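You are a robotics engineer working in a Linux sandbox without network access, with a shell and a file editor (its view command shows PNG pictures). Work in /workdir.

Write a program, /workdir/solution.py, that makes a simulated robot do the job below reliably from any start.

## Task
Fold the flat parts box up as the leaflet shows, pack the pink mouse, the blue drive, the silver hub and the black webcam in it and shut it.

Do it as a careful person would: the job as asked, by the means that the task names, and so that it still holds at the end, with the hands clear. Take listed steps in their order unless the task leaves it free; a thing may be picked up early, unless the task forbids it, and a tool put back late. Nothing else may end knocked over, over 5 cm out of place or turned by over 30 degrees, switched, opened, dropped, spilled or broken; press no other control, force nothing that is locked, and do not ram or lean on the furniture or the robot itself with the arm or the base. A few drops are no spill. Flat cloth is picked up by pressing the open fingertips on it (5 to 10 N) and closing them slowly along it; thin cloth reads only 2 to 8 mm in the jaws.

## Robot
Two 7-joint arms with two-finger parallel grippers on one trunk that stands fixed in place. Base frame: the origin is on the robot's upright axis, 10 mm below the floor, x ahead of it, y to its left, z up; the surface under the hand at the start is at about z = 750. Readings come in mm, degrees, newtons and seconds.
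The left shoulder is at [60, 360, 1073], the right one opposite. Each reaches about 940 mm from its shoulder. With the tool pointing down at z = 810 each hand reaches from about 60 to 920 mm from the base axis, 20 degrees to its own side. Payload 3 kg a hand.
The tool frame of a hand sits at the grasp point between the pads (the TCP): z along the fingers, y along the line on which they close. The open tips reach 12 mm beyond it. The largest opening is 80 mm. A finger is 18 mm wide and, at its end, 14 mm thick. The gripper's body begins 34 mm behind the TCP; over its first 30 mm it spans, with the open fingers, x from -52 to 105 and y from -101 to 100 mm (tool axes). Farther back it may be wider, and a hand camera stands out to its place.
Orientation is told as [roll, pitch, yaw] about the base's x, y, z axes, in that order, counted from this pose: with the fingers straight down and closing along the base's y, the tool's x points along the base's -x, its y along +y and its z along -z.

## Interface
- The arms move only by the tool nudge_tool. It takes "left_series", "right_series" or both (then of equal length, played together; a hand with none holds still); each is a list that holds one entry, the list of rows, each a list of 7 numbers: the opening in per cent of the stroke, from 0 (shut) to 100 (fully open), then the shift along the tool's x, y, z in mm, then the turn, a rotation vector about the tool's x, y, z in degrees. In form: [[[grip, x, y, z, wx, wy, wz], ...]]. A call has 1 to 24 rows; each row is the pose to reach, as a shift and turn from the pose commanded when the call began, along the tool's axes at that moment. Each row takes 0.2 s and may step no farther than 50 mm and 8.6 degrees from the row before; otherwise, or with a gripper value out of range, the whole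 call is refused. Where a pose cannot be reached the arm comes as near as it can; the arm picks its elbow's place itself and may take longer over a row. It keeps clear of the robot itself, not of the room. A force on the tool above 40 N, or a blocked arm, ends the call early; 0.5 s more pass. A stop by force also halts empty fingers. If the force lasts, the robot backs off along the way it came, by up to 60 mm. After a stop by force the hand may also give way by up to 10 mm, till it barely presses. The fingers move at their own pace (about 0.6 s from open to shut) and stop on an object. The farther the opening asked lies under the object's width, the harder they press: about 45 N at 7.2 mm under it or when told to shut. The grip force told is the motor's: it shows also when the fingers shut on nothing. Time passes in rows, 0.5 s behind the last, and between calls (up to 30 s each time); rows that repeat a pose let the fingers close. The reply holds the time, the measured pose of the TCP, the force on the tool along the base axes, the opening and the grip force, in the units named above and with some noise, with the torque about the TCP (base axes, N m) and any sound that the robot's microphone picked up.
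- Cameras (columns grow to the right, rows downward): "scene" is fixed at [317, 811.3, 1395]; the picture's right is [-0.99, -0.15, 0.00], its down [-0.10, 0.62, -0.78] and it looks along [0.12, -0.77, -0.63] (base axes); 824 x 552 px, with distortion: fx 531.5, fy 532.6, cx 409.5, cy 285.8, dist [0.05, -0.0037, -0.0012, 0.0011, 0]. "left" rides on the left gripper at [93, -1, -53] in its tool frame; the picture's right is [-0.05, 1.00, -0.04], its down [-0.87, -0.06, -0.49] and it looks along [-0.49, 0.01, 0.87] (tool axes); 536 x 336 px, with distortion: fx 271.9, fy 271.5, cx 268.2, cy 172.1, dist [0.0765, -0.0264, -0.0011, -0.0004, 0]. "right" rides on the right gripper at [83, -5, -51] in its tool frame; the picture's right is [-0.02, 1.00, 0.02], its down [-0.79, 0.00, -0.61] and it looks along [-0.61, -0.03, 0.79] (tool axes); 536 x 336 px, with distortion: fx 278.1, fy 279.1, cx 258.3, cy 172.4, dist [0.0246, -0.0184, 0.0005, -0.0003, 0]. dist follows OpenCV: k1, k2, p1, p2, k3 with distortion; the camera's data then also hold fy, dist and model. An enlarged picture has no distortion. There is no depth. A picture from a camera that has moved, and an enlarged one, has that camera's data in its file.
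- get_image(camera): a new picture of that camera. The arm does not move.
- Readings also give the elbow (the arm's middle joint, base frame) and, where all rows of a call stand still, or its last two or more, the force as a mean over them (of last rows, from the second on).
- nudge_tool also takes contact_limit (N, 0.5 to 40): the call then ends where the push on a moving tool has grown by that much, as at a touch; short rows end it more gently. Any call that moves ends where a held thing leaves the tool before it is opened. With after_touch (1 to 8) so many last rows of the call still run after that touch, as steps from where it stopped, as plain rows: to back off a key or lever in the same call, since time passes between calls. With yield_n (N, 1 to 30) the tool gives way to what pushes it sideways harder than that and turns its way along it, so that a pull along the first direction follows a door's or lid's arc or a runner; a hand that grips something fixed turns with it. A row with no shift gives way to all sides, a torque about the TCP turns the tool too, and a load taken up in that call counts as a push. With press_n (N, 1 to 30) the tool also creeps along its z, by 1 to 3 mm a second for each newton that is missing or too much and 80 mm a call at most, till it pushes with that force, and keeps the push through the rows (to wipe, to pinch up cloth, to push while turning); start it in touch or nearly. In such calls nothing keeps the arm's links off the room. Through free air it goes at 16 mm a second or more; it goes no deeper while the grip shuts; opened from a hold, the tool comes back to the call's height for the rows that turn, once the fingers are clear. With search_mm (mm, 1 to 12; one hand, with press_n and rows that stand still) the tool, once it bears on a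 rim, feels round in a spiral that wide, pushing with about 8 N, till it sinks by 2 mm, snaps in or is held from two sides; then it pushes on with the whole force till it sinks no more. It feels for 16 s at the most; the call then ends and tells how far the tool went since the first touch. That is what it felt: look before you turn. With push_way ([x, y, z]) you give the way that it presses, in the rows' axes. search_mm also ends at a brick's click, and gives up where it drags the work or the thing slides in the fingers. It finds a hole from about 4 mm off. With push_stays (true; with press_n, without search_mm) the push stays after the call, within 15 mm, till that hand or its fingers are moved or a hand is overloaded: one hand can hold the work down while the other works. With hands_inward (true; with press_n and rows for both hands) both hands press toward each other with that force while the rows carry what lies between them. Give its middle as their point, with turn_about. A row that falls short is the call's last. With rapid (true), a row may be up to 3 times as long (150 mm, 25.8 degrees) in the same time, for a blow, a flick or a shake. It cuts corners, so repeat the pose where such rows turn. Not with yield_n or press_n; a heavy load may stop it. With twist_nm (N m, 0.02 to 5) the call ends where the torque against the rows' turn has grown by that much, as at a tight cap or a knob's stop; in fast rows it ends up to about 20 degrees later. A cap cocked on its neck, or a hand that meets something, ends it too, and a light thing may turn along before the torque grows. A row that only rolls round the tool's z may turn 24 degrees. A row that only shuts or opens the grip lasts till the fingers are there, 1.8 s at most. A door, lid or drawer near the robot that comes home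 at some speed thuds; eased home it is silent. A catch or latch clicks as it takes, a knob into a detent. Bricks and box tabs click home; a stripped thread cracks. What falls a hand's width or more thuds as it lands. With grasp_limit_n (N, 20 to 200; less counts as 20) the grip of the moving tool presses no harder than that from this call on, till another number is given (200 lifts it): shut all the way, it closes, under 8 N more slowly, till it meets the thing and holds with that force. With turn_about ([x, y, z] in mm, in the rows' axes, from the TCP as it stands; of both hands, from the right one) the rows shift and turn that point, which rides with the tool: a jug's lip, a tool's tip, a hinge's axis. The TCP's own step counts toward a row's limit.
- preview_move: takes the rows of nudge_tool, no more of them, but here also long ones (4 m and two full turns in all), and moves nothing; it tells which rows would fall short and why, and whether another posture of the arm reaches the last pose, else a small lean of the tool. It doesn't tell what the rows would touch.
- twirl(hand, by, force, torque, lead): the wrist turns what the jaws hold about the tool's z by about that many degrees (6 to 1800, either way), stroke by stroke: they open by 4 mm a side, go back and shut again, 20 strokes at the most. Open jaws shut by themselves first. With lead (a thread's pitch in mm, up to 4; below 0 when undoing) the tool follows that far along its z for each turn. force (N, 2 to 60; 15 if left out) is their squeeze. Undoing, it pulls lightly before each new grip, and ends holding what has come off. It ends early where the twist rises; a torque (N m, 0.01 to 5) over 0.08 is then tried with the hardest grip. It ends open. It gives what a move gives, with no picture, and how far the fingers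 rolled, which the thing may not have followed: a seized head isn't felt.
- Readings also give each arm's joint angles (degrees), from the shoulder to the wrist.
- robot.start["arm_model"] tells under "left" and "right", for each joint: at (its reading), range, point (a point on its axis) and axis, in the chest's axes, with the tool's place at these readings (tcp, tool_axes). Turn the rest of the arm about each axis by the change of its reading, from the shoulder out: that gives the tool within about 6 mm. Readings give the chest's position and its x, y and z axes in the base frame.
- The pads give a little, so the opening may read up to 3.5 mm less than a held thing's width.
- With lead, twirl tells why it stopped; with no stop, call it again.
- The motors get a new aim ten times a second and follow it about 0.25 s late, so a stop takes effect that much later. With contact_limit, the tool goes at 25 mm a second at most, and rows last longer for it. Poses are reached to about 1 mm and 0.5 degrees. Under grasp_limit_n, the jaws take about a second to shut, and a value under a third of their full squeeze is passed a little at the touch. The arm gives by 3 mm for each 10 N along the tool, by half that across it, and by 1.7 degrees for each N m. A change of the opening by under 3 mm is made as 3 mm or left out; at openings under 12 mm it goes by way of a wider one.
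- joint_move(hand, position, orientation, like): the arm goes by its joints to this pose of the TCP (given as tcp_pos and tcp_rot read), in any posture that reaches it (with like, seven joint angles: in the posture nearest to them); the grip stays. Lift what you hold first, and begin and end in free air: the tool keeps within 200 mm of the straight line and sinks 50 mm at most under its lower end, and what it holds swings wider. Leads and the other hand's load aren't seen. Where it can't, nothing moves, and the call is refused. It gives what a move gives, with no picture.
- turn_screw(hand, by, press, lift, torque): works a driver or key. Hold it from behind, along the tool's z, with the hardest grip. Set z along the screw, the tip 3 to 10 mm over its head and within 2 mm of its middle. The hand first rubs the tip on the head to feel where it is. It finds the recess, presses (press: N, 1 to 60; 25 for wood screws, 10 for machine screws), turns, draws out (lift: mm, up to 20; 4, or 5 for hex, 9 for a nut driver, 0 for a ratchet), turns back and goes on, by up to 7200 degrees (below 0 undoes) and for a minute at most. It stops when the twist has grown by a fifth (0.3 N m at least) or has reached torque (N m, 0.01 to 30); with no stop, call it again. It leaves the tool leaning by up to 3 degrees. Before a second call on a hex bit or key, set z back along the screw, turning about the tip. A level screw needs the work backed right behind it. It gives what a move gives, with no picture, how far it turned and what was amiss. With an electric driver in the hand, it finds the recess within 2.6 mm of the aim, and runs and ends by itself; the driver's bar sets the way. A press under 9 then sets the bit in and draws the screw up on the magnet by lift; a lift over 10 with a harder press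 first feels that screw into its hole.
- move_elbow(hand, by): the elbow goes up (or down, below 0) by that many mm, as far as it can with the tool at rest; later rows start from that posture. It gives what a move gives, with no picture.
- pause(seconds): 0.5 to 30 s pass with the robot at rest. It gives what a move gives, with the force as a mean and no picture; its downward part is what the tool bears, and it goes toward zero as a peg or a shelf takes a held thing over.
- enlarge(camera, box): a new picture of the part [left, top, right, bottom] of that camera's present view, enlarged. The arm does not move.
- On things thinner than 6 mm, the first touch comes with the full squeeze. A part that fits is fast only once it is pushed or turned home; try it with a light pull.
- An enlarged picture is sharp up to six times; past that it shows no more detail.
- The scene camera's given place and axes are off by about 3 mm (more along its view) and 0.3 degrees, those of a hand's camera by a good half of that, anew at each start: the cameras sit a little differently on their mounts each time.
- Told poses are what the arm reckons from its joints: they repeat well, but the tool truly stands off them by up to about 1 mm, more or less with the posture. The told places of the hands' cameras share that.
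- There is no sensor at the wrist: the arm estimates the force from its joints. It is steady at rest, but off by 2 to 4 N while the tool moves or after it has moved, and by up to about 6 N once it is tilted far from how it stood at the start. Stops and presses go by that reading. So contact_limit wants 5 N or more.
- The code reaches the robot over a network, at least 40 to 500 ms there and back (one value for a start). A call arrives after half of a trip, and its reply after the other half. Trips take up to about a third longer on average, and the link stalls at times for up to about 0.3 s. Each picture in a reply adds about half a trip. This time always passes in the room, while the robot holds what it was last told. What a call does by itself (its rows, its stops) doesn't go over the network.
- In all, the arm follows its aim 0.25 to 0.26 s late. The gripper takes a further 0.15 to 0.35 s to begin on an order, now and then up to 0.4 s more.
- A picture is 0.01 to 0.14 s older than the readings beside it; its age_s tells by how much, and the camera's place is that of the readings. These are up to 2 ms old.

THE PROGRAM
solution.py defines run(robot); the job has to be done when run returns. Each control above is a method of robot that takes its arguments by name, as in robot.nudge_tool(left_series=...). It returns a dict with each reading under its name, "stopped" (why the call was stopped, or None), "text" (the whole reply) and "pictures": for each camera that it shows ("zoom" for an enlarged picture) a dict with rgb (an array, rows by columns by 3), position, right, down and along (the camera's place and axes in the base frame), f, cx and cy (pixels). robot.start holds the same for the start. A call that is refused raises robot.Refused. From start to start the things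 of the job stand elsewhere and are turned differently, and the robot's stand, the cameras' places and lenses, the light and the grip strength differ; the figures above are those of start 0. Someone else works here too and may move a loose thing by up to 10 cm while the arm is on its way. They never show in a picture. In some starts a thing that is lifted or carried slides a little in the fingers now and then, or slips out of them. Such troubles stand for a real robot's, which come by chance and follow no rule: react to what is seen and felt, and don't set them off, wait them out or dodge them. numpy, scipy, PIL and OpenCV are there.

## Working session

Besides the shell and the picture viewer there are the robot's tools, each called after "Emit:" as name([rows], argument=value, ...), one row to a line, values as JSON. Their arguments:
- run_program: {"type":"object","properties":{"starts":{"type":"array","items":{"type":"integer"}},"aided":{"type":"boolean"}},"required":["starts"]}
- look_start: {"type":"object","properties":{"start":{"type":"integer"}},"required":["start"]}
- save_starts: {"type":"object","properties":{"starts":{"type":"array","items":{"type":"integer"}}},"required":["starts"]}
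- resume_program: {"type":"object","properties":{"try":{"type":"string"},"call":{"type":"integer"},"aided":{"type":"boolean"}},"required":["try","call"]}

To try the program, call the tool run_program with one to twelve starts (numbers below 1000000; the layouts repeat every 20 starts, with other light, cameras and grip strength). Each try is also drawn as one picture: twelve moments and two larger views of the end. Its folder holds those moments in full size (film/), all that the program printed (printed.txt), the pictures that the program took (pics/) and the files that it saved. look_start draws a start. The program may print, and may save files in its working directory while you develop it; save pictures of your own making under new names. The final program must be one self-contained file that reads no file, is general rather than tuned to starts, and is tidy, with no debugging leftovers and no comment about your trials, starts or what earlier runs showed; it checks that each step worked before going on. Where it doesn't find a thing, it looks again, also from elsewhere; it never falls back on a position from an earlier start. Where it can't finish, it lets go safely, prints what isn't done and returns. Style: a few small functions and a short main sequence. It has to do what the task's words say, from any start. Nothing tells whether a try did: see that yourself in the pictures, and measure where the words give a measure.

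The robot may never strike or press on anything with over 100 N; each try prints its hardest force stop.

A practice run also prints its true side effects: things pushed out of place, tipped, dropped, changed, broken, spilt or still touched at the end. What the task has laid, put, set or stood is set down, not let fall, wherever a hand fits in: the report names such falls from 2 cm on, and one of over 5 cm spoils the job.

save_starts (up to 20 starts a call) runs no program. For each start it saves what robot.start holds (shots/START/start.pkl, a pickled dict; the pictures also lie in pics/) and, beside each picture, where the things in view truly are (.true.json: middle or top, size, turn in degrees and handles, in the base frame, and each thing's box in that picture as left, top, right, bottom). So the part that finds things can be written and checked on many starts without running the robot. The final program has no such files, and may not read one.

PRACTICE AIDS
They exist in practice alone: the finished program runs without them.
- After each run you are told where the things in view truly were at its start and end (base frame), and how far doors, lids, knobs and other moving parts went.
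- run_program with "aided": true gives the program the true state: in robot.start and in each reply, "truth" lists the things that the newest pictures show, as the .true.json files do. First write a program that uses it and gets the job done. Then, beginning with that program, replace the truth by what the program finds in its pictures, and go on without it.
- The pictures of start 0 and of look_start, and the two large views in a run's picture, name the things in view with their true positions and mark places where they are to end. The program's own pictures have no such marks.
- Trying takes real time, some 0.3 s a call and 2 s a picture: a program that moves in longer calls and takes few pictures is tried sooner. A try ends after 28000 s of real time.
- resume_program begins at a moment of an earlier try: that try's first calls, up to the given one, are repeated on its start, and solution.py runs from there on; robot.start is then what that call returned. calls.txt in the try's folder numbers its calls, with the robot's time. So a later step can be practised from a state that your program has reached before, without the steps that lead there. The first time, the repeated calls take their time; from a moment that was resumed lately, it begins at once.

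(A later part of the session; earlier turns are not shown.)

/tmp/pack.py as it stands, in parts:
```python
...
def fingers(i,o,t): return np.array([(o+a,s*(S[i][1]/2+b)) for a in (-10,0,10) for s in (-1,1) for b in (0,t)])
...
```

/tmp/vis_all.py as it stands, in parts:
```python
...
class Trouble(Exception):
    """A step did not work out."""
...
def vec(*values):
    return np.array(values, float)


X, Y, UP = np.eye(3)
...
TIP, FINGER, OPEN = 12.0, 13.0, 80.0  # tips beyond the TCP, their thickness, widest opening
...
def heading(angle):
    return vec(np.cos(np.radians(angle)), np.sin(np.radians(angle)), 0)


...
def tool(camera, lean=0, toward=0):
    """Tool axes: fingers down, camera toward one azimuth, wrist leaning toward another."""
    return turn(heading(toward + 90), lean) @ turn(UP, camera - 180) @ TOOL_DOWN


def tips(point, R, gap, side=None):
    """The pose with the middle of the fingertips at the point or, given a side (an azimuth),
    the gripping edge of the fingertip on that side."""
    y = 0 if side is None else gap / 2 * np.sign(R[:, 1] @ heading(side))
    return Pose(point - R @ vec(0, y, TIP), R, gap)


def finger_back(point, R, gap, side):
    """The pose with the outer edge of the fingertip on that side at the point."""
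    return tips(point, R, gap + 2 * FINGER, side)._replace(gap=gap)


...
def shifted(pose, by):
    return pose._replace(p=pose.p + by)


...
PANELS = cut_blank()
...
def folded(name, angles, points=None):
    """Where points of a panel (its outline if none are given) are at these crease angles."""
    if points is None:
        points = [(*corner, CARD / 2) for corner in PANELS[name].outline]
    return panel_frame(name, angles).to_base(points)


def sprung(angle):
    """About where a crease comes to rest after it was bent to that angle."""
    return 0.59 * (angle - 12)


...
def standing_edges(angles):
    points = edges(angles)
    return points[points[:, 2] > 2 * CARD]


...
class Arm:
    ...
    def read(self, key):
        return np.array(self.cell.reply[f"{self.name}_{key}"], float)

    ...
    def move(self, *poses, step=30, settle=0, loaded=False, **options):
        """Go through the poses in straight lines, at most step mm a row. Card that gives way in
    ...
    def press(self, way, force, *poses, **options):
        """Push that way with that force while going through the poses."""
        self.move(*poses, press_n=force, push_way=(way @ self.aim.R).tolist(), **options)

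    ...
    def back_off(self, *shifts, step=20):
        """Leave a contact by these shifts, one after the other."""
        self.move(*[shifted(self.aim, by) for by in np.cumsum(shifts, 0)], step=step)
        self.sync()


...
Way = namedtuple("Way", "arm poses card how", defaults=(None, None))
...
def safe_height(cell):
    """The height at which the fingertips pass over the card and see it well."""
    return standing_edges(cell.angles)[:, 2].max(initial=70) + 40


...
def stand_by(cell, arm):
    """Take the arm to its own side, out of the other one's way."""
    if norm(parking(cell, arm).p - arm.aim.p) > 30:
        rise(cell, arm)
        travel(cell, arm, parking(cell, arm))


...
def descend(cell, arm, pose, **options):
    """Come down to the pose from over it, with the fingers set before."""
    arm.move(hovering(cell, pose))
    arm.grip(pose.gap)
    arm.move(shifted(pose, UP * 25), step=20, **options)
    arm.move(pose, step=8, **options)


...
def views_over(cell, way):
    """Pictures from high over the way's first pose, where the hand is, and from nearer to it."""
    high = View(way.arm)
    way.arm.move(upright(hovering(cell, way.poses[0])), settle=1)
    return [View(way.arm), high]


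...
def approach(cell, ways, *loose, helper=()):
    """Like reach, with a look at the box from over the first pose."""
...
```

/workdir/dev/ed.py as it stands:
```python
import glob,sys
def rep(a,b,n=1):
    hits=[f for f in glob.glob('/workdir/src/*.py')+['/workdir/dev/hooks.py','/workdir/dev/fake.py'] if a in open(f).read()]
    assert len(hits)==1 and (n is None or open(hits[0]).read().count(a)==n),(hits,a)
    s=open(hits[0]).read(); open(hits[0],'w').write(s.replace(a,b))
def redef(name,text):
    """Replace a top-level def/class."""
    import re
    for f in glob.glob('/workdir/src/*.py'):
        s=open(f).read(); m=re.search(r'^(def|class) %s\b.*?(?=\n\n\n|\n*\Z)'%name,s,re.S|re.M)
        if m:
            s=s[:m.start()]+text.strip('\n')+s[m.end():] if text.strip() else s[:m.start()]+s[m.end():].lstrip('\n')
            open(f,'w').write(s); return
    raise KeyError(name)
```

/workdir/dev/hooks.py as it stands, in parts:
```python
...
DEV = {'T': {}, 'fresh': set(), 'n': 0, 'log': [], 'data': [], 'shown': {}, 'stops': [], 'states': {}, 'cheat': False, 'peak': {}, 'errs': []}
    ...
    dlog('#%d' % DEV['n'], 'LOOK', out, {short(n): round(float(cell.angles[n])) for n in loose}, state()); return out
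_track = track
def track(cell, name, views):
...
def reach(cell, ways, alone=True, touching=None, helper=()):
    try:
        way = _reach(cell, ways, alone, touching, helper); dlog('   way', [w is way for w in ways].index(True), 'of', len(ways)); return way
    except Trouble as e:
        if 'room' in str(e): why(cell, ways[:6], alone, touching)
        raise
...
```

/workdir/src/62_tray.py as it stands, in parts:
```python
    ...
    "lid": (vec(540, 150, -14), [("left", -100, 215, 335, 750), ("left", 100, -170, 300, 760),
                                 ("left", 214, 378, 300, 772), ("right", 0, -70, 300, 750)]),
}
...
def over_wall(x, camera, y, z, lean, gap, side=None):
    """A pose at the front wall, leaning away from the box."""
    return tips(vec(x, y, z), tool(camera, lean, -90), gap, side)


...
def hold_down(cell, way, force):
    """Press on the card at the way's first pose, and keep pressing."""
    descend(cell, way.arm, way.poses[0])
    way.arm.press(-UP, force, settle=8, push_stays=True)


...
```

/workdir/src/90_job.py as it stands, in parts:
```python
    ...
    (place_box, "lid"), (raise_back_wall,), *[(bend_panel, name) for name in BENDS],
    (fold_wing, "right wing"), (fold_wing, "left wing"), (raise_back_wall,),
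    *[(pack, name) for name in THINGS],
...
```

```bash
cd /workdir && cat dev/lg; dev/lg 121 62 395 402 | cut -c1-140; dev/lg 121 62 486 527 | grep -v -E "descend|rise|stand_by" | cut -c1-140; dev/lg 121 62 565 580 | cut -c1-140;  dev/lg 121 72 597 602 | cut -c1-140; dev/lg 121 72 742 770 | cut -c1-140
```

```text
#!/bin/bash
# lg run start from to
sed -n "/^#$3 /,/^#$4 /p" /workdir/runs/$(printf %03d $((10#$1)))_start$2/log.txt | grep -v "${5:-NOTHING}" | cut -c1-140
#395 descend l 101,-19,26 ln28 F1,-0,-2 g35.1:0N  box-2,-1,+0.4
#396 take_hold l 101,-19,26 ln28 F0,-0,-2 g8.2:0N  box-2,-1,+0.4
#397 take_hold l 101,-19,26 ln28 F1,-0,-2 g2.7:31N  
#398 grip_card l 101,-19,26 ln28 F0,-0,-2 g2.7:30N  
#399 raise_bac l 101,98,107 ln58 F-2,-1,1 g2.7:31N  box-0,+77,-0.6 TILT81 bw=80
#400 raise_bac l 102,-20,29 ln28 F-3,2,6 g2.7:31N  box+1,+3,-0.6 TILT3 bw=29
#401 let_go l 102,-20,29 ln27 F-2,-0,-1 g32.0:0N  box+1,+3,-0.6
#402 rise l 101,-20,137 ln28 F0,-1,-2 g32.0:0N  box+1,+3,-0.6
#486 bend_pane l -0,207,180 ln35 F-2,-0,0 g11.7:0N  l=3
#487 grip_card l -0,207,180 ln35 F-2,0,0 g2.3:31N  
#488 bend_pane l -0,282,27 ln7 F-0,0,2 g2.3:31N  f=83 l=-2
#489 bend_pane l -0,286,28 ln18 F-0,-0,-1 g2.3:31N  f=71
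#490 bend_pane l -0,286,28 ln18 F-1,-1,-1 g49.9:0N  f=56
#491 bend_pane l -0,295,55 ln18 F-1,-0,-2 g49.9:0N  
#492 let_go r 0,-79,24 ln0 F2,-1,1 g31.6:0N  
#496 reach l -0,283,230 ln0 F-1,0,0 g49.9:0N  
   way 0 of 4
#498 views_ove l 0,282,110 ln0 F0,-0,-2 g80.0:0N  
#499 LOOK True {'f': 55} box+1,-1,+0.6
===== fold_wing rw
#500 reach l 94,216,230 ln0 F-0,-1,-1 g80.0:0N  box+1,-1,+0.6
   way 0 of 2
#502 views_ove l 94,215,110 ln0 F-1,-1,-1 g67.9:0N  box+1,-1,+0.6
#503 LOOK True {'rw': 42} box-0,-2,+0.4
#508 fold_wing l 94,215,6 ln3 F-1,-1,2 g68.2:0N  TILT7 l=-0
#509 fold_wing l 94,215,5 ln2 F-4,-1,13 g68.6:2N  TILT7
#510 fold_wing l 92,215,4 ln2 F-3,-2,14 g62.0:3N  TILT7 rw=43
#511 fold_wing l 90,216,4 ln2 F-3,-1,17 g56.2:3N  TILT7 rw=51
#512 fold_wing l 87,216,7 ln7 F-0,1,16 g50.3:2N  TILT7 rw=68
#513 fold_wing l 84,215,8 ln11 F0,0,15 g43.7:1N  box+2,-1,+0.4 TILT7 rw=86
#514 fold_wing l 81,216,10 ln15 F1,1,16 g37.8:1N  box+2,-1,+0.4 TILT7 rw=101
#515 fold_wing l 77,215,12 ln20 F2,1,17 g31.6:3N  box+3,-1,+0.4 TILT7 rw=118
#516 fold_wing l 74,215,12 ln24 F2,-1,18 g24.6:1N  box+3,-1,+0.4 TILT7 rw=135
#517 fold_wing l 71,216,12 ln26 F4,0,17 g18.3:0N  box+3,-1,+0.4 TILT7 rw=147
#518 fold_wing l 68,215,11 ln26 F4,-1,15 g12.1:0N  box+3,-1,+0.4 TILT7 rw=158
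#519 fold_wing l 64,216,10 ln26 F1,0,16 g5.5:0N  box+2,-1,+0.4 TILT7 rw=166
#520 fold_wing l 70,215,13 ln26 F-0,-0,15 g21.4:0N  box+1,-1,+0.4 TILT7 rw=140
#521 fold_wing l 77,216,16 ln26 F-1,1,14 g37.4:0N  TILT8 rw=107
#522 fold_wing l 83,216,19 ln26 F-3,0,13 g53.4:0N  TILT8 rw=93
#523 fold_wing l 84,216,34 ln26 F0,1,1 g54.2:0N  TILT2
#525 reach l 98,184,231 ln0 F-1,1,-2 g54.2:0N  
   way 0 of 4
#527 views_ove l 97,184,110 ln0 F-1,-1,0 g80.0:0N  
#565 descend l 101,-20,26 ln28 F1,-2,-0 g35.5:0N  
#566 take_hold l 101,-20,26 ln28 F0,-2,-0 g8.6:0N  
#567 take_hold l 101,-20,26 ln28 F0,-2,-0 g2.7:30N  
#568 grip_card l 101,-20,26 ln28 F0,-2,-0 g2.7:31N  
#569 raise_bac l 102,88,109 ln51 F-2,-0,1 g0.0:25N  box+2,+68,+4.5 bw=16
   !! stopped in row 17 (left hand): the held thing left the tool
#570 raise_bac l 104,-28,41 ln28 F-3,-7,24 g0.0:25N  box+3,+62,+5.5 TILT17 bw=13
#571 let_go l 105,-27,40 ln28 F0,-1,-2 g32.0:0N  box+4,+66,+5.5
#572 rise l 101,-21,146 ln28 F0,-1,-1 g32.0:0N  box+4,+66,+5.5
#573 rise l 101,-20,161 ln28 F0,-2,-2 g32.0:0N  box+4,+66,+5.5
#574 reach l 0,102,230 ln0 F-1,-1,-1 g32.0:0N  box+4,+66,+5.5
   way 0 of 4
#576 views_ove l 0,101,161 ln0 F-0,1,0 g79.6:0N  box+4,+66,+5.5
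#577 LOOK False {'bw': 12} 
#578 reach l -0,102,230 ln0 F0,-1,-2 g79.6:0N  
   way 0 of 4
#580 views_ove l 0,102,161 ln0 F0,-1,-1 g79.6:0N  
#597 take_hold l 102,-20,26 ln28 F-1,1,3 g2.7:32N  
#598 grip_card l 102,-20,26 ln28 F-1,1,2 g2.7:32N  
#599 raise_bac l 102,11,80 ln6 F0,2,-0 g2.7:32N  box+0,+15,-0.1 TILT34 bw=33
#600 raise_bac l 101,-20,26 ln28 F0,2,3 g2.7:32N  bw=19
#601 let_go l 101,-21,26 ln28 F1,0,2 g31.7:0N  
#602 rise l 101,-20,161 ln28 F1,-1,-0 g31.7:0N  
#742 descend r 0,-71,53 ln30 F1,1,-0 g80.0:0N  
#743 hold_down r 1,-70,52 ln31 F-1,-2,17 g80.0:0N  
#744 reach l -1,299,144 ln20 F1,0,-1 g79.6:0N oF-1,-1,17 
   way 0 of 2
#745 descend l -1,299,144 ln20 F0,0,-1 g79.6:0N oF-1,-2,17 
#746 descend l -1,299,144 ln20 F0,0,-1 g79.6:0N oF-1,-2,17 
#747 descend l -0,299,73 ln20 F1,2,2 g79.6:0N oF-2,-3,18 
#748 descend l -0,298,48 ln20 F0,1,-0 g79.6:0N oF-1,-2,18 
#749 swing_lid l -0,106,176 ln20 F-2,4,-1 g79.6:0N oF-1,-2,18 f=46 l=8
#750 swing_lid l -0,50,116 ln30 F-1,1,1 g79.6:0N oF-1,-2,17 bw=91 l=39
#751 swing_lid r 0,-111,51 ln30 F2,-0,-1 g80.0:0N  
#752 swing_lid l -0,55,63 ln42 F0,2,2 g79.8:1N  box-1,-10,-0.3 lbe=90 l=47 rbe=90
#753 tuck_flap r 0,-115,150 ln30 F2,0,-1 g80.0:0N  box-1,-10,-0.3
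#754 tuck_flap r 1,-64,103 ln30 F3,-2,2 g79.8:0N  bw=87 f=98 l=60
#755 tuck_flap r 0,-65,93 ln30 F1,-2,-1 g80.0:0N  f=87 l=56
#756 tuck_flap l -0,55,64 ln39 F-1,6,9 g80.0:1N  bw=89
#757 tuck_flap r -0,-69,83 ln30 F-0,-1,-1 g80.0:0N  l=59
#758 tuck_flap l -0,54,63 ln35 F-3,6,12 g80.0:1N  
#759 tuck_flap r 0,-71,73 ln30 F-0,-2,-0 g80.0:0N oF-3,7,6 f=89 l=62
#760 tuck_flap l -0,52,61 ln31 F-4,6,14 g80.0:1N  
#761 tuck_flap r 0,-73,62 ln30 F3,-4,-3 g80.0:0N oF-1,2,7 f=92 l=65
#762 tuck_flap l 0,51,59 ln27 F-4,5,14 g80.0:1N oF3,-5,-6 
#763 tuck_flap r 0,-75,55 ln30 F3,-5,-5 g80.0:0N oF-4,6,10 l=67
#764 tuck_flap l 0,51,58 ln23 F-6,9,19 g79.8:0N oF3,-5,-11 bw=91
#765 tuck_flap r 0,-76,52 ln30 F3,-6,-11 g80.0:0N oF-5,9,19 
#766 tuck_flap l 0,51,59 ln21 F-6,12,28 g79.8:0N oF3,-7,-13 f=90
#767 tuck_flap r 1,-77,51 ln30 F3,-8,-13 g80.0:0N oF-6,12,28 
#768 tuck_flap l 1,52,62 ln20 F1,2,5 g79.8:0N  f=80
   !! stopped in row 2 (left hand): 42 N 
RETRY shut failed: the left arm stopped in row 2 (left hand): the force on the tool passed its limit at 42 N (the readings are from after th
#769 rise r 1,-75,248 ln30 F2,-0,-3 g80.0:0N  l=69
#770 rise l 1,49,248 ln19 F0,-1,-1 g79.6:0N  bw=49 f=-3 l=38
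```

```bash
cd /workdir && export OMP_NUM_THREADS=1
cat > src/80_shut.py <<'E'
# ---------------------------------------------------------------- shutting

HALF_SHUT, TUCKING = 56, range(58, 83, 2)  # angles of the lid's crease


def behind_lid(slope):
    """The pose that pushes the lid's far end with the sides of both fingers."""
    R = tool(90, 22, 90)
    corner = folded("lid", {"back wall": min(slope, 90), "lid": max(slope - 90, 0)}, (0, 280, 0))
    return tips(corner + R @ (9, 0, min(20, corner[2] - 8)), R, OPEN)


def astride_hinge(camera, lid):
    """The pose with one finger as a stop behind the back wall and the other one on the lid."""
    return tips(vec(0, 84, 36), tool(camera, 96 - lid, 90), OPEN, 90)


def before_box(y, z):
    return over_wall(0, -90, y, z, 30, OPEN)


def before_flap(lid, flap):
    """The pose of the right hand whose fingertips hold the flap at these crease angles."""
    _, y, z = folded("flap", {"back wall": 90, "lid": lid, "flap": flap}, (0, 303, 0))
    return before_box(y - 7, max(z - 4, 59))


def way_to_shut(cell, camera):
    """The left hand's poses: up to where the box needs no holding, over to half shut, and down."""
    rest = min(cell.angles["back wall"] + cell.angles["lid"], 40)
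    on_lid = folded("lid", {"back wall": 90, "lid": 40}, (0, 249, 0))
    up = [shifted(behind_lid(rest), 50 * Y), *map(behind_lid, np.linspace(rest, 114, 10)),
          finger_back(on_lid, tool(camera, 30, 90), OPEN, -90)]
    over = [shifted(astride_hinge(camera, 50), 9 * Y), astride_hinge(camera, HALF_SHUT)]
    down = [astride_hinge(camera, lid) for lid in TUCKING]
    return Way(cell.left, up + over + down, [standing_edges({})], (up, over, down))


def swing_lid_over(cell, up, over):
    descend(cell, cell.left, up[0])
    cell.angles.update({"back wall": sprung(90), "lid": sprung(HALF_SHUT)})
    cell.left.move(*up, step=12)
    cell.right.back_off(18 * UP, -45 * Y)
    cell.left.move(*over, step=8)


def tuck_flap(cell, down):
    """The right hand guides the flap in behind the front wall while the left one brings the lid down."""
    left, right = cell.arms
    right.move(before_box(-115, 175), before_flap(HALF_SHUT - 10, 0))
    right.move(*[before_flap(HALF_SHUT, flap) for flap in range(15, 106, 15)], step=8)
    for lid, pose in zip(TUCKING, down):
        left.move(pose, step=2)
        right.move(before_flap(lid, min(110, 182 - lid)), step=3)
    right.back_off(-60 * Y)
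    left.move(shifted(down[-1], -6 * UP), step=2)
    left.press(-UP, 15, settle=9)
    left.back_off(vec(0, 4, 12))


def confirm_shut(cell):
    """See that the lid stays down, from as high as an open one would stand."""
    ways = [Way(arm, [tips(vec(0, -40, safe_height(cell)) + 60 * heading(camera), tool(camera), OPEN)])
            for arm, camera in product(cell.arms, (180, 0))]
    views = views_over(cell, reach(cell, ways))
    _, angles, share = match_box(views, cell.box, dict.fromkeys(PANELS, 90.0), ["lid"])
    if share < 0.55 or angles["back wall"] + angles["lid"] < 172:
        raise Trouble("the lid springs back")


def shut(cell):
    """The right hand holds the box down till the left one has pushed the lid over."""
    hold_down(cell, approach(cell, [Way(cell.right, [before_box(-71, 52)])]), 18)
    up, over, down = reach(cell, [way_to_shut(cell, camera) for camera in (180, 0)], alone=False).how
    swing_lid_over(cell, up, over)
    tuck_flap(cell, down)
    confirm_shut(cell)
    for arm in cell.arms:
        stand_by(cell, arm)


E
python3 - <<'E'
exec(open('dev/ed.py').read())
rep('''(fold_wing, "left wing"), (raise_back_wall,),''','''(fold_wing, "left wing"),''')
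rep('''                                 ("left", 214, 378, 300, 772), ("right", 0, -70, 300, 750)]),''','''                                 ("left", -214, 378, 290, 772), ("left", 214, 378, 290, 772),
                                 ("right", 0, -70, 300, 750)]),''')
rep("""_track = track""","""_match_box = match_box
def match_box(views, frame, angles, loose):
    out = _match_box(views, frame, angles, loose)
    if sys._getframe(1).f_code.co_name == 'confirm_shut': DEV['errs'].append('shut%.0f+%.0f/%.2f' % (out[1]['back wall'], out[1]['lid'], out[2]))
    return out
_track = track""")
E
python3 dev/one.py "range(20)" "[24]"; dev/rs 121 62 557 'ALL[20:]'
```

```text
multiprocessing.pool.RemoteTraceback: 
"""
Traceback (most recent call last):
  File "/workdir/dev/one.py", line 18, in one
    F=fake_at(n,k); out+=dry(F,[ALL[k]],V)+['w'+','.join([l.split()[1] for l in DEV['log'] if ' way' in l][:2])+':%.0f'%F.worst[0]]
                         ~~~^^^^^^^^^^^^^^
  File "<string>", line 39, in dry
  File "/tmp/vis_all.py", line 1607, in shut
    confirm_shut(cell)
    ~~~~~~~~~~~~^^^^^^
  File "/tmp/vis_all.py", line 1596, in confirm_shut
    _, angles, share = match_box(views, cell.box, dict.fromkeys(PANELS, 90.0), ["lid"])
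                       ~~~~~~~~~^^^^^^^^^^^^^^^^^^^^^^^^^^^^^^^^^^^^^^^^^^^^^^^^^^^^^^^
  File "/tmp/vis_all.py", line 1705, in match_box
    out = _match_box(views, frame, angles, loose)
  File "/tmp/vis_all.py", line 792, in match_box
    return max(map(fit_from, (frame, search(views, faces(angles), frame, 40, 8))), key=lambda fit: fit[2])
                                     ~~~~~~^^^^^^^^^^^^^^^^^^^^^^^^^^^^^^^^^^^^
  File "/tmp/vis_all.py", line 709, in search
    rims = [silhouette(frame.to_local(view.camera.origin), outlines, 25) for view in views]
                                      ^^^^^^^^^^^
AttributeError: 'NoneType' object has no attribute 'camera'
"""

The above exception was the direct cause of the following exception:

Traceback (most recent call last):
  File "/workdir/dev/one.py", line 21, in <module>
    _print(' | '.join(' '.join([str(n),*o]) for n,o in mp.get_context('fork').Pool(1 if V else 2).imap(one,eval(sys.argv[1]))))
           ~~~~~~~~~~^^^^^^^^^^^^^^^^^^^^^^^^^^^^^^^^^^^^^^^^^^^^^^^^^^^^^^^^^^^^^^^^^^^^^^^^^^^^^^^^^^^^^^^^^^^^^^^^^^^^^^^^^
  File "/workdir/dev/one.py", line 21, in <genexpr>
    _print(' | '.join(' '.join([str(n),*o]) for n,o in mp.get_context('fork').Pool(1 if V else 2).imap(one,eval(sys.argv[1]))))
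                                                       ~~~~~~~~~~~~~~~~~~~~~~~~~~~~~~~~~~~~~~~~~~~~~~~^^^^^^^^^^^^^^^^^^^^^^^
AttributeError: 'NoneType' object has no attribute 'camera'
```

Emit:
resume_program(try="121_start62", call=557, aided=true)

```text
start 62: the program ran to its end; ended at 1437 s after 137 calls; force stops 0; side effects: none; picture: runs/122_start62/film.png
truly, at the start (base frame, mm): flat parts box middle [616.0, 100.0, 738.0], turned 21.0 degrees; pink mouse middle [461.0, -157.0, 752.0], turned -139.0 degrees; flat parts box inside top [616.0, 102.0, 740.0], turned 21.0 degrees; blue drive middle [570.0, -201.0, 745.0], turned -138.0 degrees; silver hub middle [607.0, -281.0, 745.0], turned -22.0 degrees; black webcam middle [425.0, -291.0, 750.0], turned -49.0 degrees; flat parts box back wall middle [580.0, 198.0, 738.0], turned to -0.0 degrees (shut 90.0, open 0.0); flat parts box front wall middle [653.0, 2.0, 738.0], turned to -0.0 degrees (shut 90.0, open 0.0); flat parts box right side middle [733.0, 144.0, 738.0], turned to 0.0 degrees (shut 90.0, open 0.0); flat parts box left side middle [500.0, 56.0, 738.0], turned to 0.0 degrees (shut 90.0, open 0.0); flat parts box wall top middle [662.0, -22.0, 738.0], turned to -0.0 degrees (shut 90.0, open 0.0); flat parts box right back ear middle [696.0, 241.0, 738.0], turned to 0.0 degrees (shut 90.0, open 0.0); flat parts box right front ear middle [770.0, 44.0, 738.0], turned to -0.0 degrees (shut 90.0, open 0.0); flat parts box inner wall middle [671.0, -46.0, 738.0], turned to 0.0 degrees (shut 90.0, open 0.0); flat parts box left back ear middle [464.0, 153.0, 738.0], turned to 0.0 degrees (shut 90.0, open 0.0); flat parts box left front ear middle [538.0, -44.0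, 738.0], turned to -0.0 degrees (shut 90.0, open 0.0)
truly, at the end (base frame, mm): flat parts box inside top [558.0, 107.0, 740.0], turned -9.0 degrees; flat parts box left back ear middle [495.0, 195.0, 761.0], turned to 89.4 degrees (shut 90.0, open 0.0); flat parts box back wall middle [571.0, 187.0, 761.0], turned to 87.4 degrees (shut 90.0, open 0.0)
truly, parts that move: flat parts box back wall turns from 90 (shut) to 0 (open) degrees: -0 at the start, -1.4 to 90.6 on the way, 87.4 at the end; flat parts box front wall turns from 90 (shut) to 0 (open) degrees: -0 at the start, -0.5 to 90.7 on the way, 89.4 at the end; flat parts box right side turns from 90 (shut) to 0 (open) degrees: 0 at the start, 0 to 162.6 on the way, 90.3 at the end; flat parts box left side turns from 90 (shut) to 0 (open) degrees: 0 at the start, 0 to 160.4 on the way, 90.1 at the end; flat parts box wall top turns from 90 (shut) to 0 (open) degrees: -0 at the start, -0 to 98.5 on the way, 86.8 at the end; flat parts box right back ear turns from 90 (shut) to 0 (open) degrees: 0 at the start, -78.8 to 161 on the way, 89.4 at the end; flat parts box right front ear turns from 90 (shut) to 0 (open) degrees: -0 at the start, -78.6 to 139.1 on the way, 89.6 at the end; flat parts box inner wall turns from 90 (shut) to 0 (open) degrees: 0 at the start, 0 to 107.9 on the way, 92.5 at the end
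@634 shut bw=87 f=84 l=95 e2,shut87+91/1.00 
@694 end
```

```bash
cd /workdir && dev/lg 122 62 646 688 | cut -c1-120; echo "def match_box(v,f,a,l): return f,a,1" >> dev/fake.py; export OMP_NUM_THREADS=1; python3 dev/one.py "range(20)" "[24]"; dev/lg 121 72 158 165
```

```text
#646 descend l -1,329,111 ln22 F-1,-0,-0 g80.0:0N oF1,-1,17 box-0,+2,+0.2
#647 descend l -1,329,33 ln22 F-1,0,1 g80.0:0N oF0,-2,18 box-0,+2,+0.2
#648 descend l -0,330,8 ln22 F-2,1,-1 g80.0:0N oF0,-2,18 box-0,+2,+0.2
#649 swing_lid l -1,179,152 ln22 F0,-1,0 g80.0:0N oF1,-1,17 bw=57 l=6
#650 swing_lid l -1,35,140 ln26 F-1,-0,-0 g80.0:0N oF0,-2,17 bw=91 l=37
#651 swing_lid l -0,50,115 ln30 F-2,-2,1 g80.0:0N oF0,-2,18 lbe=90 l=40 rbe=90
#652 swing_lid r 0,-116,62 ln30 F0,-0,0 g80.0:0N  
#653 swing_lid l 1,54,62 ln40 F-3,0,3 g80.0:0N  box-0,-10,+0.2 l=51
#654 tuck_flap r 1,-52,166 ln30 F2,0,-1 g80.0:0N  box-0,-11,+0.2
#655 tuck_flap r 1,-63,107 ln30 F1,-4,3 g80.0:0N  bw=85 f=92 l=63
#656 tuck_flap l 1,55,61 ln38 F-1,4,1 g80.0:1N  
#657 tuck_flap r 1,-63,101 ln30 F1,-3,1 g80.0:0N  f=100
#658 tuck_flap l 1,54,60 ln36 F-1,3,1 g80.0:0N  f=98 l=67
#659 tuck_flap r 1,-65,96 ln30 F2,-4,2 g80.0:0N  
#660 tuck_flap l 1,53,58 ln34 F-1,4,2 g80.0:0N  l=69
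#661 tuck_flap r 0,-67,91 ln30 F2,-4,1 g80.0:0N  
#662 tuck_flap l 1,52,57 ln32 F-1,4,-0 g80.0:0N  l=72
#663 tuck_flap r 1,-69,87 ln30 F2,-5,2 g80.0:0N  
#664 tuck_flap l 1,52,56 ln30 F-2,3,2 g80.0:1N  l=73
#665 tuck_flap r 0,-70,81 ln30 F2,-5,2 g80.0:0N  
#666 tuck_flap l 1,51,55 ln28 F-3,4,3 g80.0:1N  
#667 tuck_flap r 1,-71,77 ln30 F2,-4,2 g80.0:0N  l=75
#668 tuck_flap l 1,50,55 ln26 F0,4,2 g80.0:1N  
#669 tuck_flap r 0,-73,71 ln30 F2,-4,2 g80.0:0N  
#670 tuck_flap l 0,49,53 ln24 F-0,5,2 g80.0:0N  l=78
#671 tuck_flap r 1,-74,66 ln30 F2,-4,1 g80.0:0N  
#672 tuck_flap l 1,49,51 ln22 F-1,4,2 g80.0:0N  l=80
#673 tuck_flap r 1,-75,61 ln30 F2,-5,2 g80.0:0N  f=96
#674 tuck_flap l 1,48,50 ln20 F1,5,2 g80.0:0N  l=82
#675 tuck_flap r 1,-77,60 ln30 F1,-5,2 g80.0:0N  f=93
#676 tuck_flap l 1,48,49 ln18 F-0,5,2 g80.0:0N  f=91 l=84
#677 tuck_flap r 1,-77,59 ln30 F2,-3,2 g80.0:0N  
#678 tuck_flap l 1,47,48 ln16 F0,4,2 g80.0:0N  
#679 tuck_flap r -0,-78,59 ln30 F2,-4,2 g80.0:0N  
#680 tuck_flap l 1,45,47 ln14 F1,1,2 g80.0:0N  l=87
#681 tuck_flap r 0,-77,60 ln30 F2,-0,1 g80.0:0N  box-1,-1,+0.2
#682 tuck_flap r -1,-138,59 ln30 F1,1,-1 g80.0:0N  box-1,-1,+0.2
#683 tuck_flap l -0,44,39 ln14 F0,-0,1 g80.0:0N  box-1,-1,+0.2 bw=87 f=87 l=92
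#684 tuck_flap l 1,44,34 ln15 F-4,0,16 g80.0:1N  box-1,-1,+0.2 f=84 l=95
#685 tuck_flap l -0,49,39 ln14 F-0,-1,-1 g80.0:0N  box-1,-1,+0.2
#686 rise r -0,-138,248 ln30 F1,-0,0 g80.0:0N  box-1,-1,+0.2
#687 stand_by r -16,-638,300 ln0 F2,-1,1 g80.0:0N  box-1,-1,+0.2
#688 stand_by r -16,-638,280 ln0 F0,-2,2 g80.0:0N  box-1,-1,+0.2
0 w0,0:4 | 1 w0,0:4 | 2 w0,0:4 | 3 w0,0:4 | 4 w0,0:4 | 5 w0,0:4 | 6 w0,0:4 | 7 w0,0:4 | 8 w0,0:4 | 9 w0,0:4 | 10 w0,0:4 | 11 w0,0:4 | 12 w0,0:-3 | 13 w0,0:4 | 14 w0,0:4 | 15 w0,0:4 | 16 w0,0:4 | 17 w0,0:4 | 18 w0,0:4 | 19 w0,0:4
#158 flatten_s r -84,-46,35 ln0 F-2,1,2 g23.7:0N  ls=128
#159 flatten_s r -79,-45,31 ln0 F-4,1,5 g23.7:0N  box+2,-1,+0.7 lbe=-2 ls=137
#160 flatten_s r -72,-44,24 ln0 F-11,-7,23 g23.5:0N oF7,2,0 box+4,+1,+0.7 lbe=-22 lfe=-22 ls=147 rs=92
#161 flatten_s r -72,-44,24 ln1 F-2,-1,12 g23.5:0N oF7,2,-0 box+4,+1,+0.7 lbe=-27 lfe=-27
#162 flatten_s r -70,-44,20 ln1 F-11,-5,23 g23.5:0N oF7,3,0 box+4,+1,+0.7 lbe=-48 lfe=-48 ls=155
#163 flatten_s r -70,-44,19 ln1 F-1,1,10 g23.7:0N  box+2,+0,+0.7 lbe=-60 lfe=-59 ls=157
#164 flatten_s r -69,-44,19 ln0 F-3,-1,4 g23.7:0N  box+3,-0,+1.7 lbe=-64 lfe=-64
   !! stopped in row 4 (right hand): 40 N 
RETRY flatten side: left side failed: the right arm stopped in row 4 (right hand): the force on the tool passed its limit at 40 N (the readi
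#165 let_go r -69,-45,20 ln0 F-3,-1,4 g31.5:0N  box+3,+1,+0.7 lbe=-60 lfe=-59
```

```bash
cd /workdir && ls && cat dev/mk.sh && cat dev/rs && cat dev/lg && wc -l src/* && cp -r src old/src_122 && cat src/10_geometry.py src/20_blank.py src/30_arm.py
```

```text
dev
old
pics
runs
shots
solution.py
src
start0
#!/bin/bash
cat /workdir/src/*.py /workdir/dev/hooks.py - > /workdir/solution.py
#!/bin/bash
# rs run start call 'todo expr'
/workdir/dev/mk.sh <<F
S = $(/workdir/dev/st $1 $2 $3)
def run(robot): steps(robot, $4, S)
F
#!/bin/bash
# lg run start from to
sed -n "/^#$3 /,/^#$4 /p" /workdir/runs/$(printf %03d $((10#$1)))_start$2/log.txt | grep -v "${5:-NOTHING}" | cut -c1-140
  132 src/10_geometry.py
   81 src/20_blank.py
  178 src/30_arm.py
  211 src/40_plan.py
  211 src/45_sight.py
   50 src/46_things.py
  158 src/50_look.py
  321 src/62_tray.py
   76 src/64_lid.py
  112 src/70_pack.py
   81 src/80_shut.py
   23 src/90_job.py
 1634 total
"""Fold the flat parts box, pack the four things in it and shut it.

Lengths are in mm and angles in degrees. The box frame has its origin on the table under the
middle of the box's floor, y toward the lid and z up.
"""
import re
from collections import namedtuple
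from contextlib import suppress
from functools import cached_property
from itertools import cycle, islice, product, tee

import cv2
import numpy as np
from scipy import ndimage
from scipy.optimize import least_squares
from scipy.spatial.distance import cdist
from scipy.spatial.transform import Rotation


class Trouble(Exception):
    """A step did not work out."""


# ---------------------------------------------------------------- geometry

def vec(*values):
    return np.array(values, float)


X, Y, UP = np.eye(3)
TOOL_DOWN = np.diag([-1.0, 1.0, -1.0])
TIP, FINGER, OPEN = 12.0, 13.0, 80.0  # tips beyond the TCP, their thickness, widest opening
Pose = namedtuple("Pose", "p R gap")


def turn(axis, angle):
    return Rotation.from_rotvec(np.multiply.outer(angle, axis), degrees=True).as_matrix()


def heading(angle):
    return vec(np.cos(np.radians(angle)), np.sin(np.radians(angle)), 0)


def azimuth(v):
    return np.degrees(np.arctan2(v[..., 1], v[..., 0]))


def half_turns_off(angle):
    """The angle, brought between -90 and 90 by half turns."""
    return (angle + 90) % 180 - 90


def norm(v):
    return np.linalg.norm(v, axis=-1)


def along(corners, spacing):
    """Points along the line through the corners."""
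    corners = np.asarray(corners, float)
    return np.vstack([np.linspace(a, b, int(norm(b - a) / spacing) + 2)
                      for a, b in zip(corners, corners[1:])])


def square_grid(reach, spacing):
    steps = np.arange(-reach, reach + spacing / 2, spacing)
    return np.dstack(np.meshgrid(steps, steps, 0))


def box_distance(points, low, high):
    """Signed distance of points from an axis-aligned box."""
    out = np.maximum(np.subtract(low, points), np.subtract(points, high))
    return norm(np.maximum(out, 0)) + np.minimum(out.max(-1), 0)


def tool(camera, lean=0, toward=0):
    """Tool axes: fingers down, camera toward one azimuth, wrist leaning toward another."""
    return turn(heading(toward + 90), lean) @ turn(UP, camera - 180) @ TOOL_DOWN


def tips(point, R, gap, side=None):
    """The pose with the middle of the fingertips at the point or, given a side (an azimuth),
    the gripping edge of the fingertip on that side."""
    y = 0 if side is None else gap / 2 * np.sign(R[:, 1] @ heading(side))
    return Pose(point - R @ vec(0, y, TIP), R, gap)


def finger_back(point, R, gap, side):
    """The pose with the outer edge of the fingertip on that side at the point."""
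    return tips(point, R, gap + 2 * FINGER, side)._replace(gap=gap)


def tip_of(pose):
    return pose.p + TIP * pose.R[:, 2]


def shifted(pose, by):
    return pose._replace(p=pose.p + by)


def swung(pivot, axis, angle):
    """The frame that is turned about the line through the pivot."""
    R = turn(axis, angle)
    return Frame(pivot - R @ pivot, R=R)


class Frame:
    """A place with its axes."""

    def __init__(self, origin, yaw=0.0, R=None):
        self.origin, self.R = np.array(origin, float), turn(UP, yaw) if R is None else R
        self.yaw = azimuth(self.R[:, 0])

    def to_base(self, points):
        return np.asarray(points, float) @ self.R.T + self.origin

    def to_local(self, points):
        return (np.asarray(points, float) - self.origin) @ self.R

    def place(self, pose):
        return Pose(self.to_base(pose.p), self.R @ pose.R, pose.gap)

    def relative(self, pose):
        return Pose(self.to_local(pose.p), self.R.T @ pose.R, pose.gap)

    def moved(self, x, y, yaw, z=0.0):
        return Frame(self.origin + (x, y, z), self.yaw + yaw)

    def distance(self, other, radius):
        """How far a point that far from the origin lies from its place in the other frame."""
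        return norm(other.origin - self.origin) + radius * norm(other.R[:, 0] - self.R[:, 0])


# ---------------------------------------------------------------- the blank

CARD, WALL = 3.0, 45.0  # its thickness, and the height of the box's walls
Panel = namedtuple("Panel", "parent outward hinge outline")


def mirrored(half):
    return half + [(-x, y) for x, y in reversed(half)]


def cut_blank():
    """The panels as they lie flat: parent, azimuth away from it, place of the crease, outline."""
    panels = {
        "floor": Panel(None, 0, 0, mirrored([(101.5, -81.5), (101.5, 81.5)])),
        "front wall": Panel("floor", -90, 81.5, mirrored([(102.5, -126.5), (102.5, -81.5)])),
        "wall top": Panel("front wall", -90, 126.5, mirrored([(98.5, -133.3), (98.5, -126.5)])),
        "inner wall": Panel("wall top", -90, 133.3, mirrored([(95.5, -175.3), (98.5, -133.3)])),
        "back wall": Panel("floor", 90, 81.5, mirrored([(101, 81.5), (101, 126.5)])),
        "lid": Panel("back wall", 90, 126.5, mirrored([(97.2, 126.5), (97.2, 279.3)])),
        "flap": Panel("lid", 90, 279.3, mirrored([(91.5, 279.3), (80, 315.5)])),
    }
    for side, sign, outward in (("right", 1, 0), ("left", -1, 180)):
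        for name, parent, way, hinge, outline in (
            ("side", "floor", outward, 101.5,
             [(101.5, -78.3), (146.5, -78.3), (146.5, 78.3), (101.5, 78.3)]),
            ("back ear", f"{side} side", 90, 78.3,
             [(104, 78.3), (144.5, 78.3), (144.5, 110), (134.5, 130), (104, 130)]),
            ("front ear", f"{side} side", -90, 78.3,
             [(104, -136.5), (134, -136.5), (144, -116), (144, -78.3), (104, -78.3)]),
            ("wing", "lid", outward, 97.2,
             [(97.2, 131.5), (106, 134), (118, 146), (133.2, 172), (133.2, 258), (97.2, 272)]),
        ):
            panels[f"{side} {name}"] = Panel(parent, way, hinge,
                                             [(sign * x, y) for x, y in outline][::sign])
    return panels


PANELS = cut_blank()
COVER = ("back wall", "lid", "left wing", "right wing", "flap")  # still free once the tray is locked


def panel_frame(name, angles):
    """The frame that takes the flat panel to its place at these crease angles."""
    frame = Frame((0, 0, 0))
    while (panel := PANELS[name]).parent:
        pivot = heading(panel.outward) * panel.hinge + UP * CARD / 2
        fold = swung(pivot, heading(panel.outward - 90), angles.get(name, 0))
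        frame, name = Frame(fold.to_base(frame.origin), R=fold.R @ frame.R), panel.parent
    return frame


def folded(name, angles, points=None):
    """Where points of a panel (its outline if none are given) are at these crease angles."""
    if points is None:
        points = [(*corner, CARD / 2) for corner in PANELS[name].outline]
    return panel_frame(name, angles).to_base(points)


def sprung(angle):
    """About where a crease comes to rest after it was bent to that angle."""
    return 0.59 * (angle - 12)


def edges(angles, spacing=12):
    """Points along the edges of all panels."""
    outlines = [folded(name, angles) for name in PANELS]
    return np.vstack([along([*corners, corners[0]], spacing) for corners in outlines])


def standing_edges(angles):
    points = edges(angles)
    return points[points[:, 2] > 2 * CARD]


def faces(angles):
    """The outlines of both faces of all panels."""
    both = [folded(name, angles, [(*corner, z) for z in (0, CARD) for corner in panel.outline])
            for name, panel in PANELS.items()]
    return [face for corners in both for face in np.split(corners, 2)]


# ---------------------------------------------------------------- the arms

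HAND_BOXES = [((-22, -101, -60), (22, 101, -34)), ((-32, -101, -140), (32, 101, -60)),
              ((-52, -40, -80), (-20, 40, -40)), ((20, -12, -95), (80, 12, -55))]
FULL_GRIP = 200
FINGER_BOXES = [((-9, 0, -7), (9, FINGER, TIP)), ((-10, 4, -16), (10, 20, -7)),
                ((-11, 8, -34), (11, 26, -16))]


class Arm:
    """One arm: a model of its links, and the calls that move it. Poses are in the box frame."""

    def __init__(self, cell, name):
        start = cell.robot.start
        self.cell, self.robot, self.name = cell, cell.robot, name
        self.model = {key: np.array(value) for key, value in start["arm_model"][name].items()}
        self.chest = vec(*start["chest position"])
        self.shoulder = self.chest + self.model["point"][0]
        self.sign = self.model["axis"][0][2]
        self.commanded = hand = cell.box.place(self.measured())
        self.camera = (start["pictures"][name]["position"] - hand.p) @ hand.R
        self.mount = np.zeros(7)  # the camera's error: shift, turn, and pixels lost at an edge
        self.white = None         # the table's colour in that camera

    @property
    def aim(self):
        return self.cell.box.relative(self.commanded)

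    @aim.setter
    def aim(self, pose):
        self.commanded = self.cell.box.place(pose)

    def read(self, key):
        return np.array(self.cell.reply[f"{self.name}_{key}"], float)

    def measured(self):
        R = Rotation.from_euler("xyz", self.read("tcp_rot"), degrees=True).as_matrix() @ TOOL_DOWN
        return self.cell.box.relative(Pose(self.read("tcp_pos"), R, float(self.read("finger_gap"))))

    def force(self):
        return self.read("contact_force") @ self.cell.box.R

    def joints(self):
        return self.read("joint angles")

    def links(self, q):
        """Joint points, joint axes, tool place and tool axes for rows of joint angles."""
        R, shift, points, axes = np.tile(np.eye(3), (len(q), 1, 1)), self.chest, [], []
        model = self.model
        for axis, point, angle in zip(model["axis"], model["point"], (q - model["at"]).T):
            points.append(R @ point + shift)
            axes.append(R @ axis)
            R = R @ turn(axis, angle)
            shift = points[-1] - R @ point
        return np.array(points), np.array(axes), R @ model["tcp"] + shift, R @ model["tool_axes"].T

    def solve(self, poses, swivel=0.0):
        """Joint angles for the poses, and the degrees to spare before a joint's limit."""
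        p, R, _ = map(np.array, zip(*map(self.cell.box.place, poses)))
        q = np.tile(vec(0, 15, 0, 120, 0, 50, 0), (len(p), 1))
        bearing = azimuth(p - 200 * R[:, :, 2] - self.shoulder)
        q[:, 0], q[:, 2] = self.sign * bearing - 0.8 * swivel, swivel
        q[:, 6] = self.sign * (bearing - azimuth(R[:, :, 0]) + 180)
        liked = q.copy()
        for pull in [0.6] * 9 + [0] * 3:
            points, axes, at, now = self.links(q)
            error = np.hstack([(p - at) / 300, np.cross(now, R, axis=1).sum(2) / 2])[..., None]
            J = np.dstack([np.cross(axes, at - points) / 300, axes]).transpose(1, 2, 0)
            Jt = J.transpose(0, 2, 1)
            step = np.radians((liked - q) * (0, 0, pull, 0, pull, 0, 0))[..., None]
            step = (step + Jt @ np.linalg.solve(J @ Jt + 1e-4 * np.eye(6), error - J @ step))[..., 0]
            q += np.degrees(step / np.maximum(1, 2 * np.abs(step).max(1, keepdims=True)))
        q[:, 6] = (q[:, 6] + 225) % 360 - 225
        low, high = self.model["range"].T
        low = np.maximum(low, (-180, -180, -180, 35, -180, -180, -360))  # the elbow stays bent
        spare = np.minimum(q - low, high - q).min(1)
        return q, np.where(norm(error[..., 0]) < 0.003, spare, -90)

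    def balls(self, q):
        """The arm as balls (centres, radii): first its foot, last its hand."""
        (_, shoulder, _, elbow, wrist, _, flange), axes, p, R = self.links(np.atleast_2d(q))
        x, y, z = R.transpose(2, 0, 1)
        upper, fore, inward = self.sign * axes[[2, 4, 5]]
        balls = [(shoulder - UP * d, r) for d, r in ((290, 90), (200, 68), (120, 64))]
        balls += [(shoulder + axes[1] * d, 62) for d in (-60, 60)]
        balls += [(shoulder + upper * d, 60) for d in (130, 235)]
        balls += [(elbow + axes[3] * d, 58) for d in (-55, 55)]
        balls += [(wrist - fore * d + inward * s, r) for d, s, r in (
            (295, 0, 58), (220, 0, 58), (175, 45, 45), (130, 72, 35), (90, 82, 35), (50, 88, 36),
            (0, 82, 50), (0, 35, 50), (0, -5, 50))]
        balls += [(flange - z * d, 48) for d in (145, 107, 71, 35)]
        balls += [(p - z * d + y * s, r) for d, r in ((120, 30), (88, 34), (58, 27))
                  for s in (-77, -38, 0, 38, 77)]
        balls += [(p - z * 62 - x * 28 + y * s, 27) for s in (-25, 25)]
        balls += [(p - z * 140 - y * 62 * self.sign, 28), (p + R @ (self.camera - (3, 0, 8)), 26)]
        return np.stack([ball[0] for ball in balls], 1), vec(*[ball[1] for ball in balls])

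    def clearance(self, pose, q, card, things):
        """How far the hand and the forearm stay from points on the card and on things,
        and the fingers from the latter."""
        points = np.vstack([card, things, UP * 1e4])
        local = (points - pose.p) @ pose.R
        boxes = HAND_BOXES + [(self.camera - (22, 18, 26), self.camera + (15, 18, 10))]
        gaps = [box_distance(local, *box).min() for box in boxes]
        local[:, 1] = np.abs(local[:, 1]) - pose.gap / 2
        gaps += [box_distance(local[len(card):], *box).min() for box in FINGER_BOXES]
        centres, radii = self.balls(q)
        return min(*gaps, (cdist(self.cell.box.to_base(points), centres[0]) - radii)[:, :22].min())

    def jump(self, pose, q):
        """Go to the pose by the joints."""
        p, R, _ = self.cell.box.place(pose)
        angles = Rotation.from_matrix(R @ TOOL_DOWN).as_euler("xyz", degrees=True)
        try:
            self.cell.reply = self.robot.joint_move(hand=self.name, position=p.tolist(),
                                                    orientation=angles.tolist(), like=q.tolist())
        except self.robot.Refused as refusal:
            raise Trouble(f"the {self.name} arm finds no way: {refusal}") from None
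        self.aim = pose._replace(gap=self.aim.gap)
        self.check()

    def move(self, *poses, step=30, settle=0, loaded=False, **options):
        """Go through the poses in straight lines, at most step mm a row. Card that gives way in
        the fingers stops the robot as a lost load does; with no load, the move then goes on."""
        path = [self.aim]
        for pose in poses:
            last = path[-1]
            swing = Rotation.from_matrix(last.R.T @ pose.R).as_rotvec(degrees=True)
            count = int(max(norm(pose.p - last.p) / step, norm(swing) / 6)) + 1
            path += [Pose(last.p + (pose.p - last.p) * t, last.R @ turn(swing, t), pose.gap)
                     for t in np.arange(1, count + 1) / count]
        path = path[1:] + path[-1:] * settle
        while path:
            part, path, (p, R, _) = path[:24], path[24:], self.aim
            rows = vec(*[(np.clip(100 * pose.gap / OPEN, 0, 100), *(pose.p - p) @ R,
                          *Rotation.from_matrix(R.T @ pose.R).as_rotvec(degrees=True)) for pose in part])
            self.cell.reply = self.robot.nudge_tool(**{f"{self.name}_series": [rows.tolist()]}, **options)
            self.aim = part[-1]
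            gave_way = re.search(r"row (\d+).*left the tool", self.cell.reply["stopped"] or "")
            if gave_way and not loaded:
                self.sync()
                path = part[int(gave_way[1]) - 1:] + path
            else:
                self.check()

    def check(self):
        reply = self.cell.reply
        if reply["stopped"] or "out of reach" in reply["text"]:
            self.sync()
            raise Trouble(f"the {self.name} arm {reply['stopped'] or 'does not reach'}")

    def sync(self):
        """Take the measured pose as the commanded one; right after a stop and in free air."""
        self.aim = self.measured()._replace(gap=self.aim.gap)

    def grip(self, gap, **options):
        self.move(self.aim._replace(gap=gap), settle=1, **options)

    def lower(self, height, step):
        """Lower the fingertips to that height, or till something is felt."""
        with suppress(Trouble):
            self.move(shifted(self.aim, UP * (height - tip_of(self.aim)[2])), step=step, contact_limit=7)

    def press(self, way, force, *poses, **options):
        """Push that way with that force while going through the poses."""
        self.move(*poses, press_n=force, push_way=(way @ self.aim.R).tolist(), **options)

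    def drag(self, shift):
        """Press on what lies under the fingertips and slide it by that shift."""
        self.press(-UP, 10, settle=6)
        self.press(-UP, 10, shifted(self.aim, shift), step=3)

    def back_off(self, *shifts, step=20):
        """Leave a contact by these shifts, one after the other."""
        self.move(*[shifted(self.aim, by) for by in np.cumsum(shifts, 0)], step=step)
        self.sync()
```

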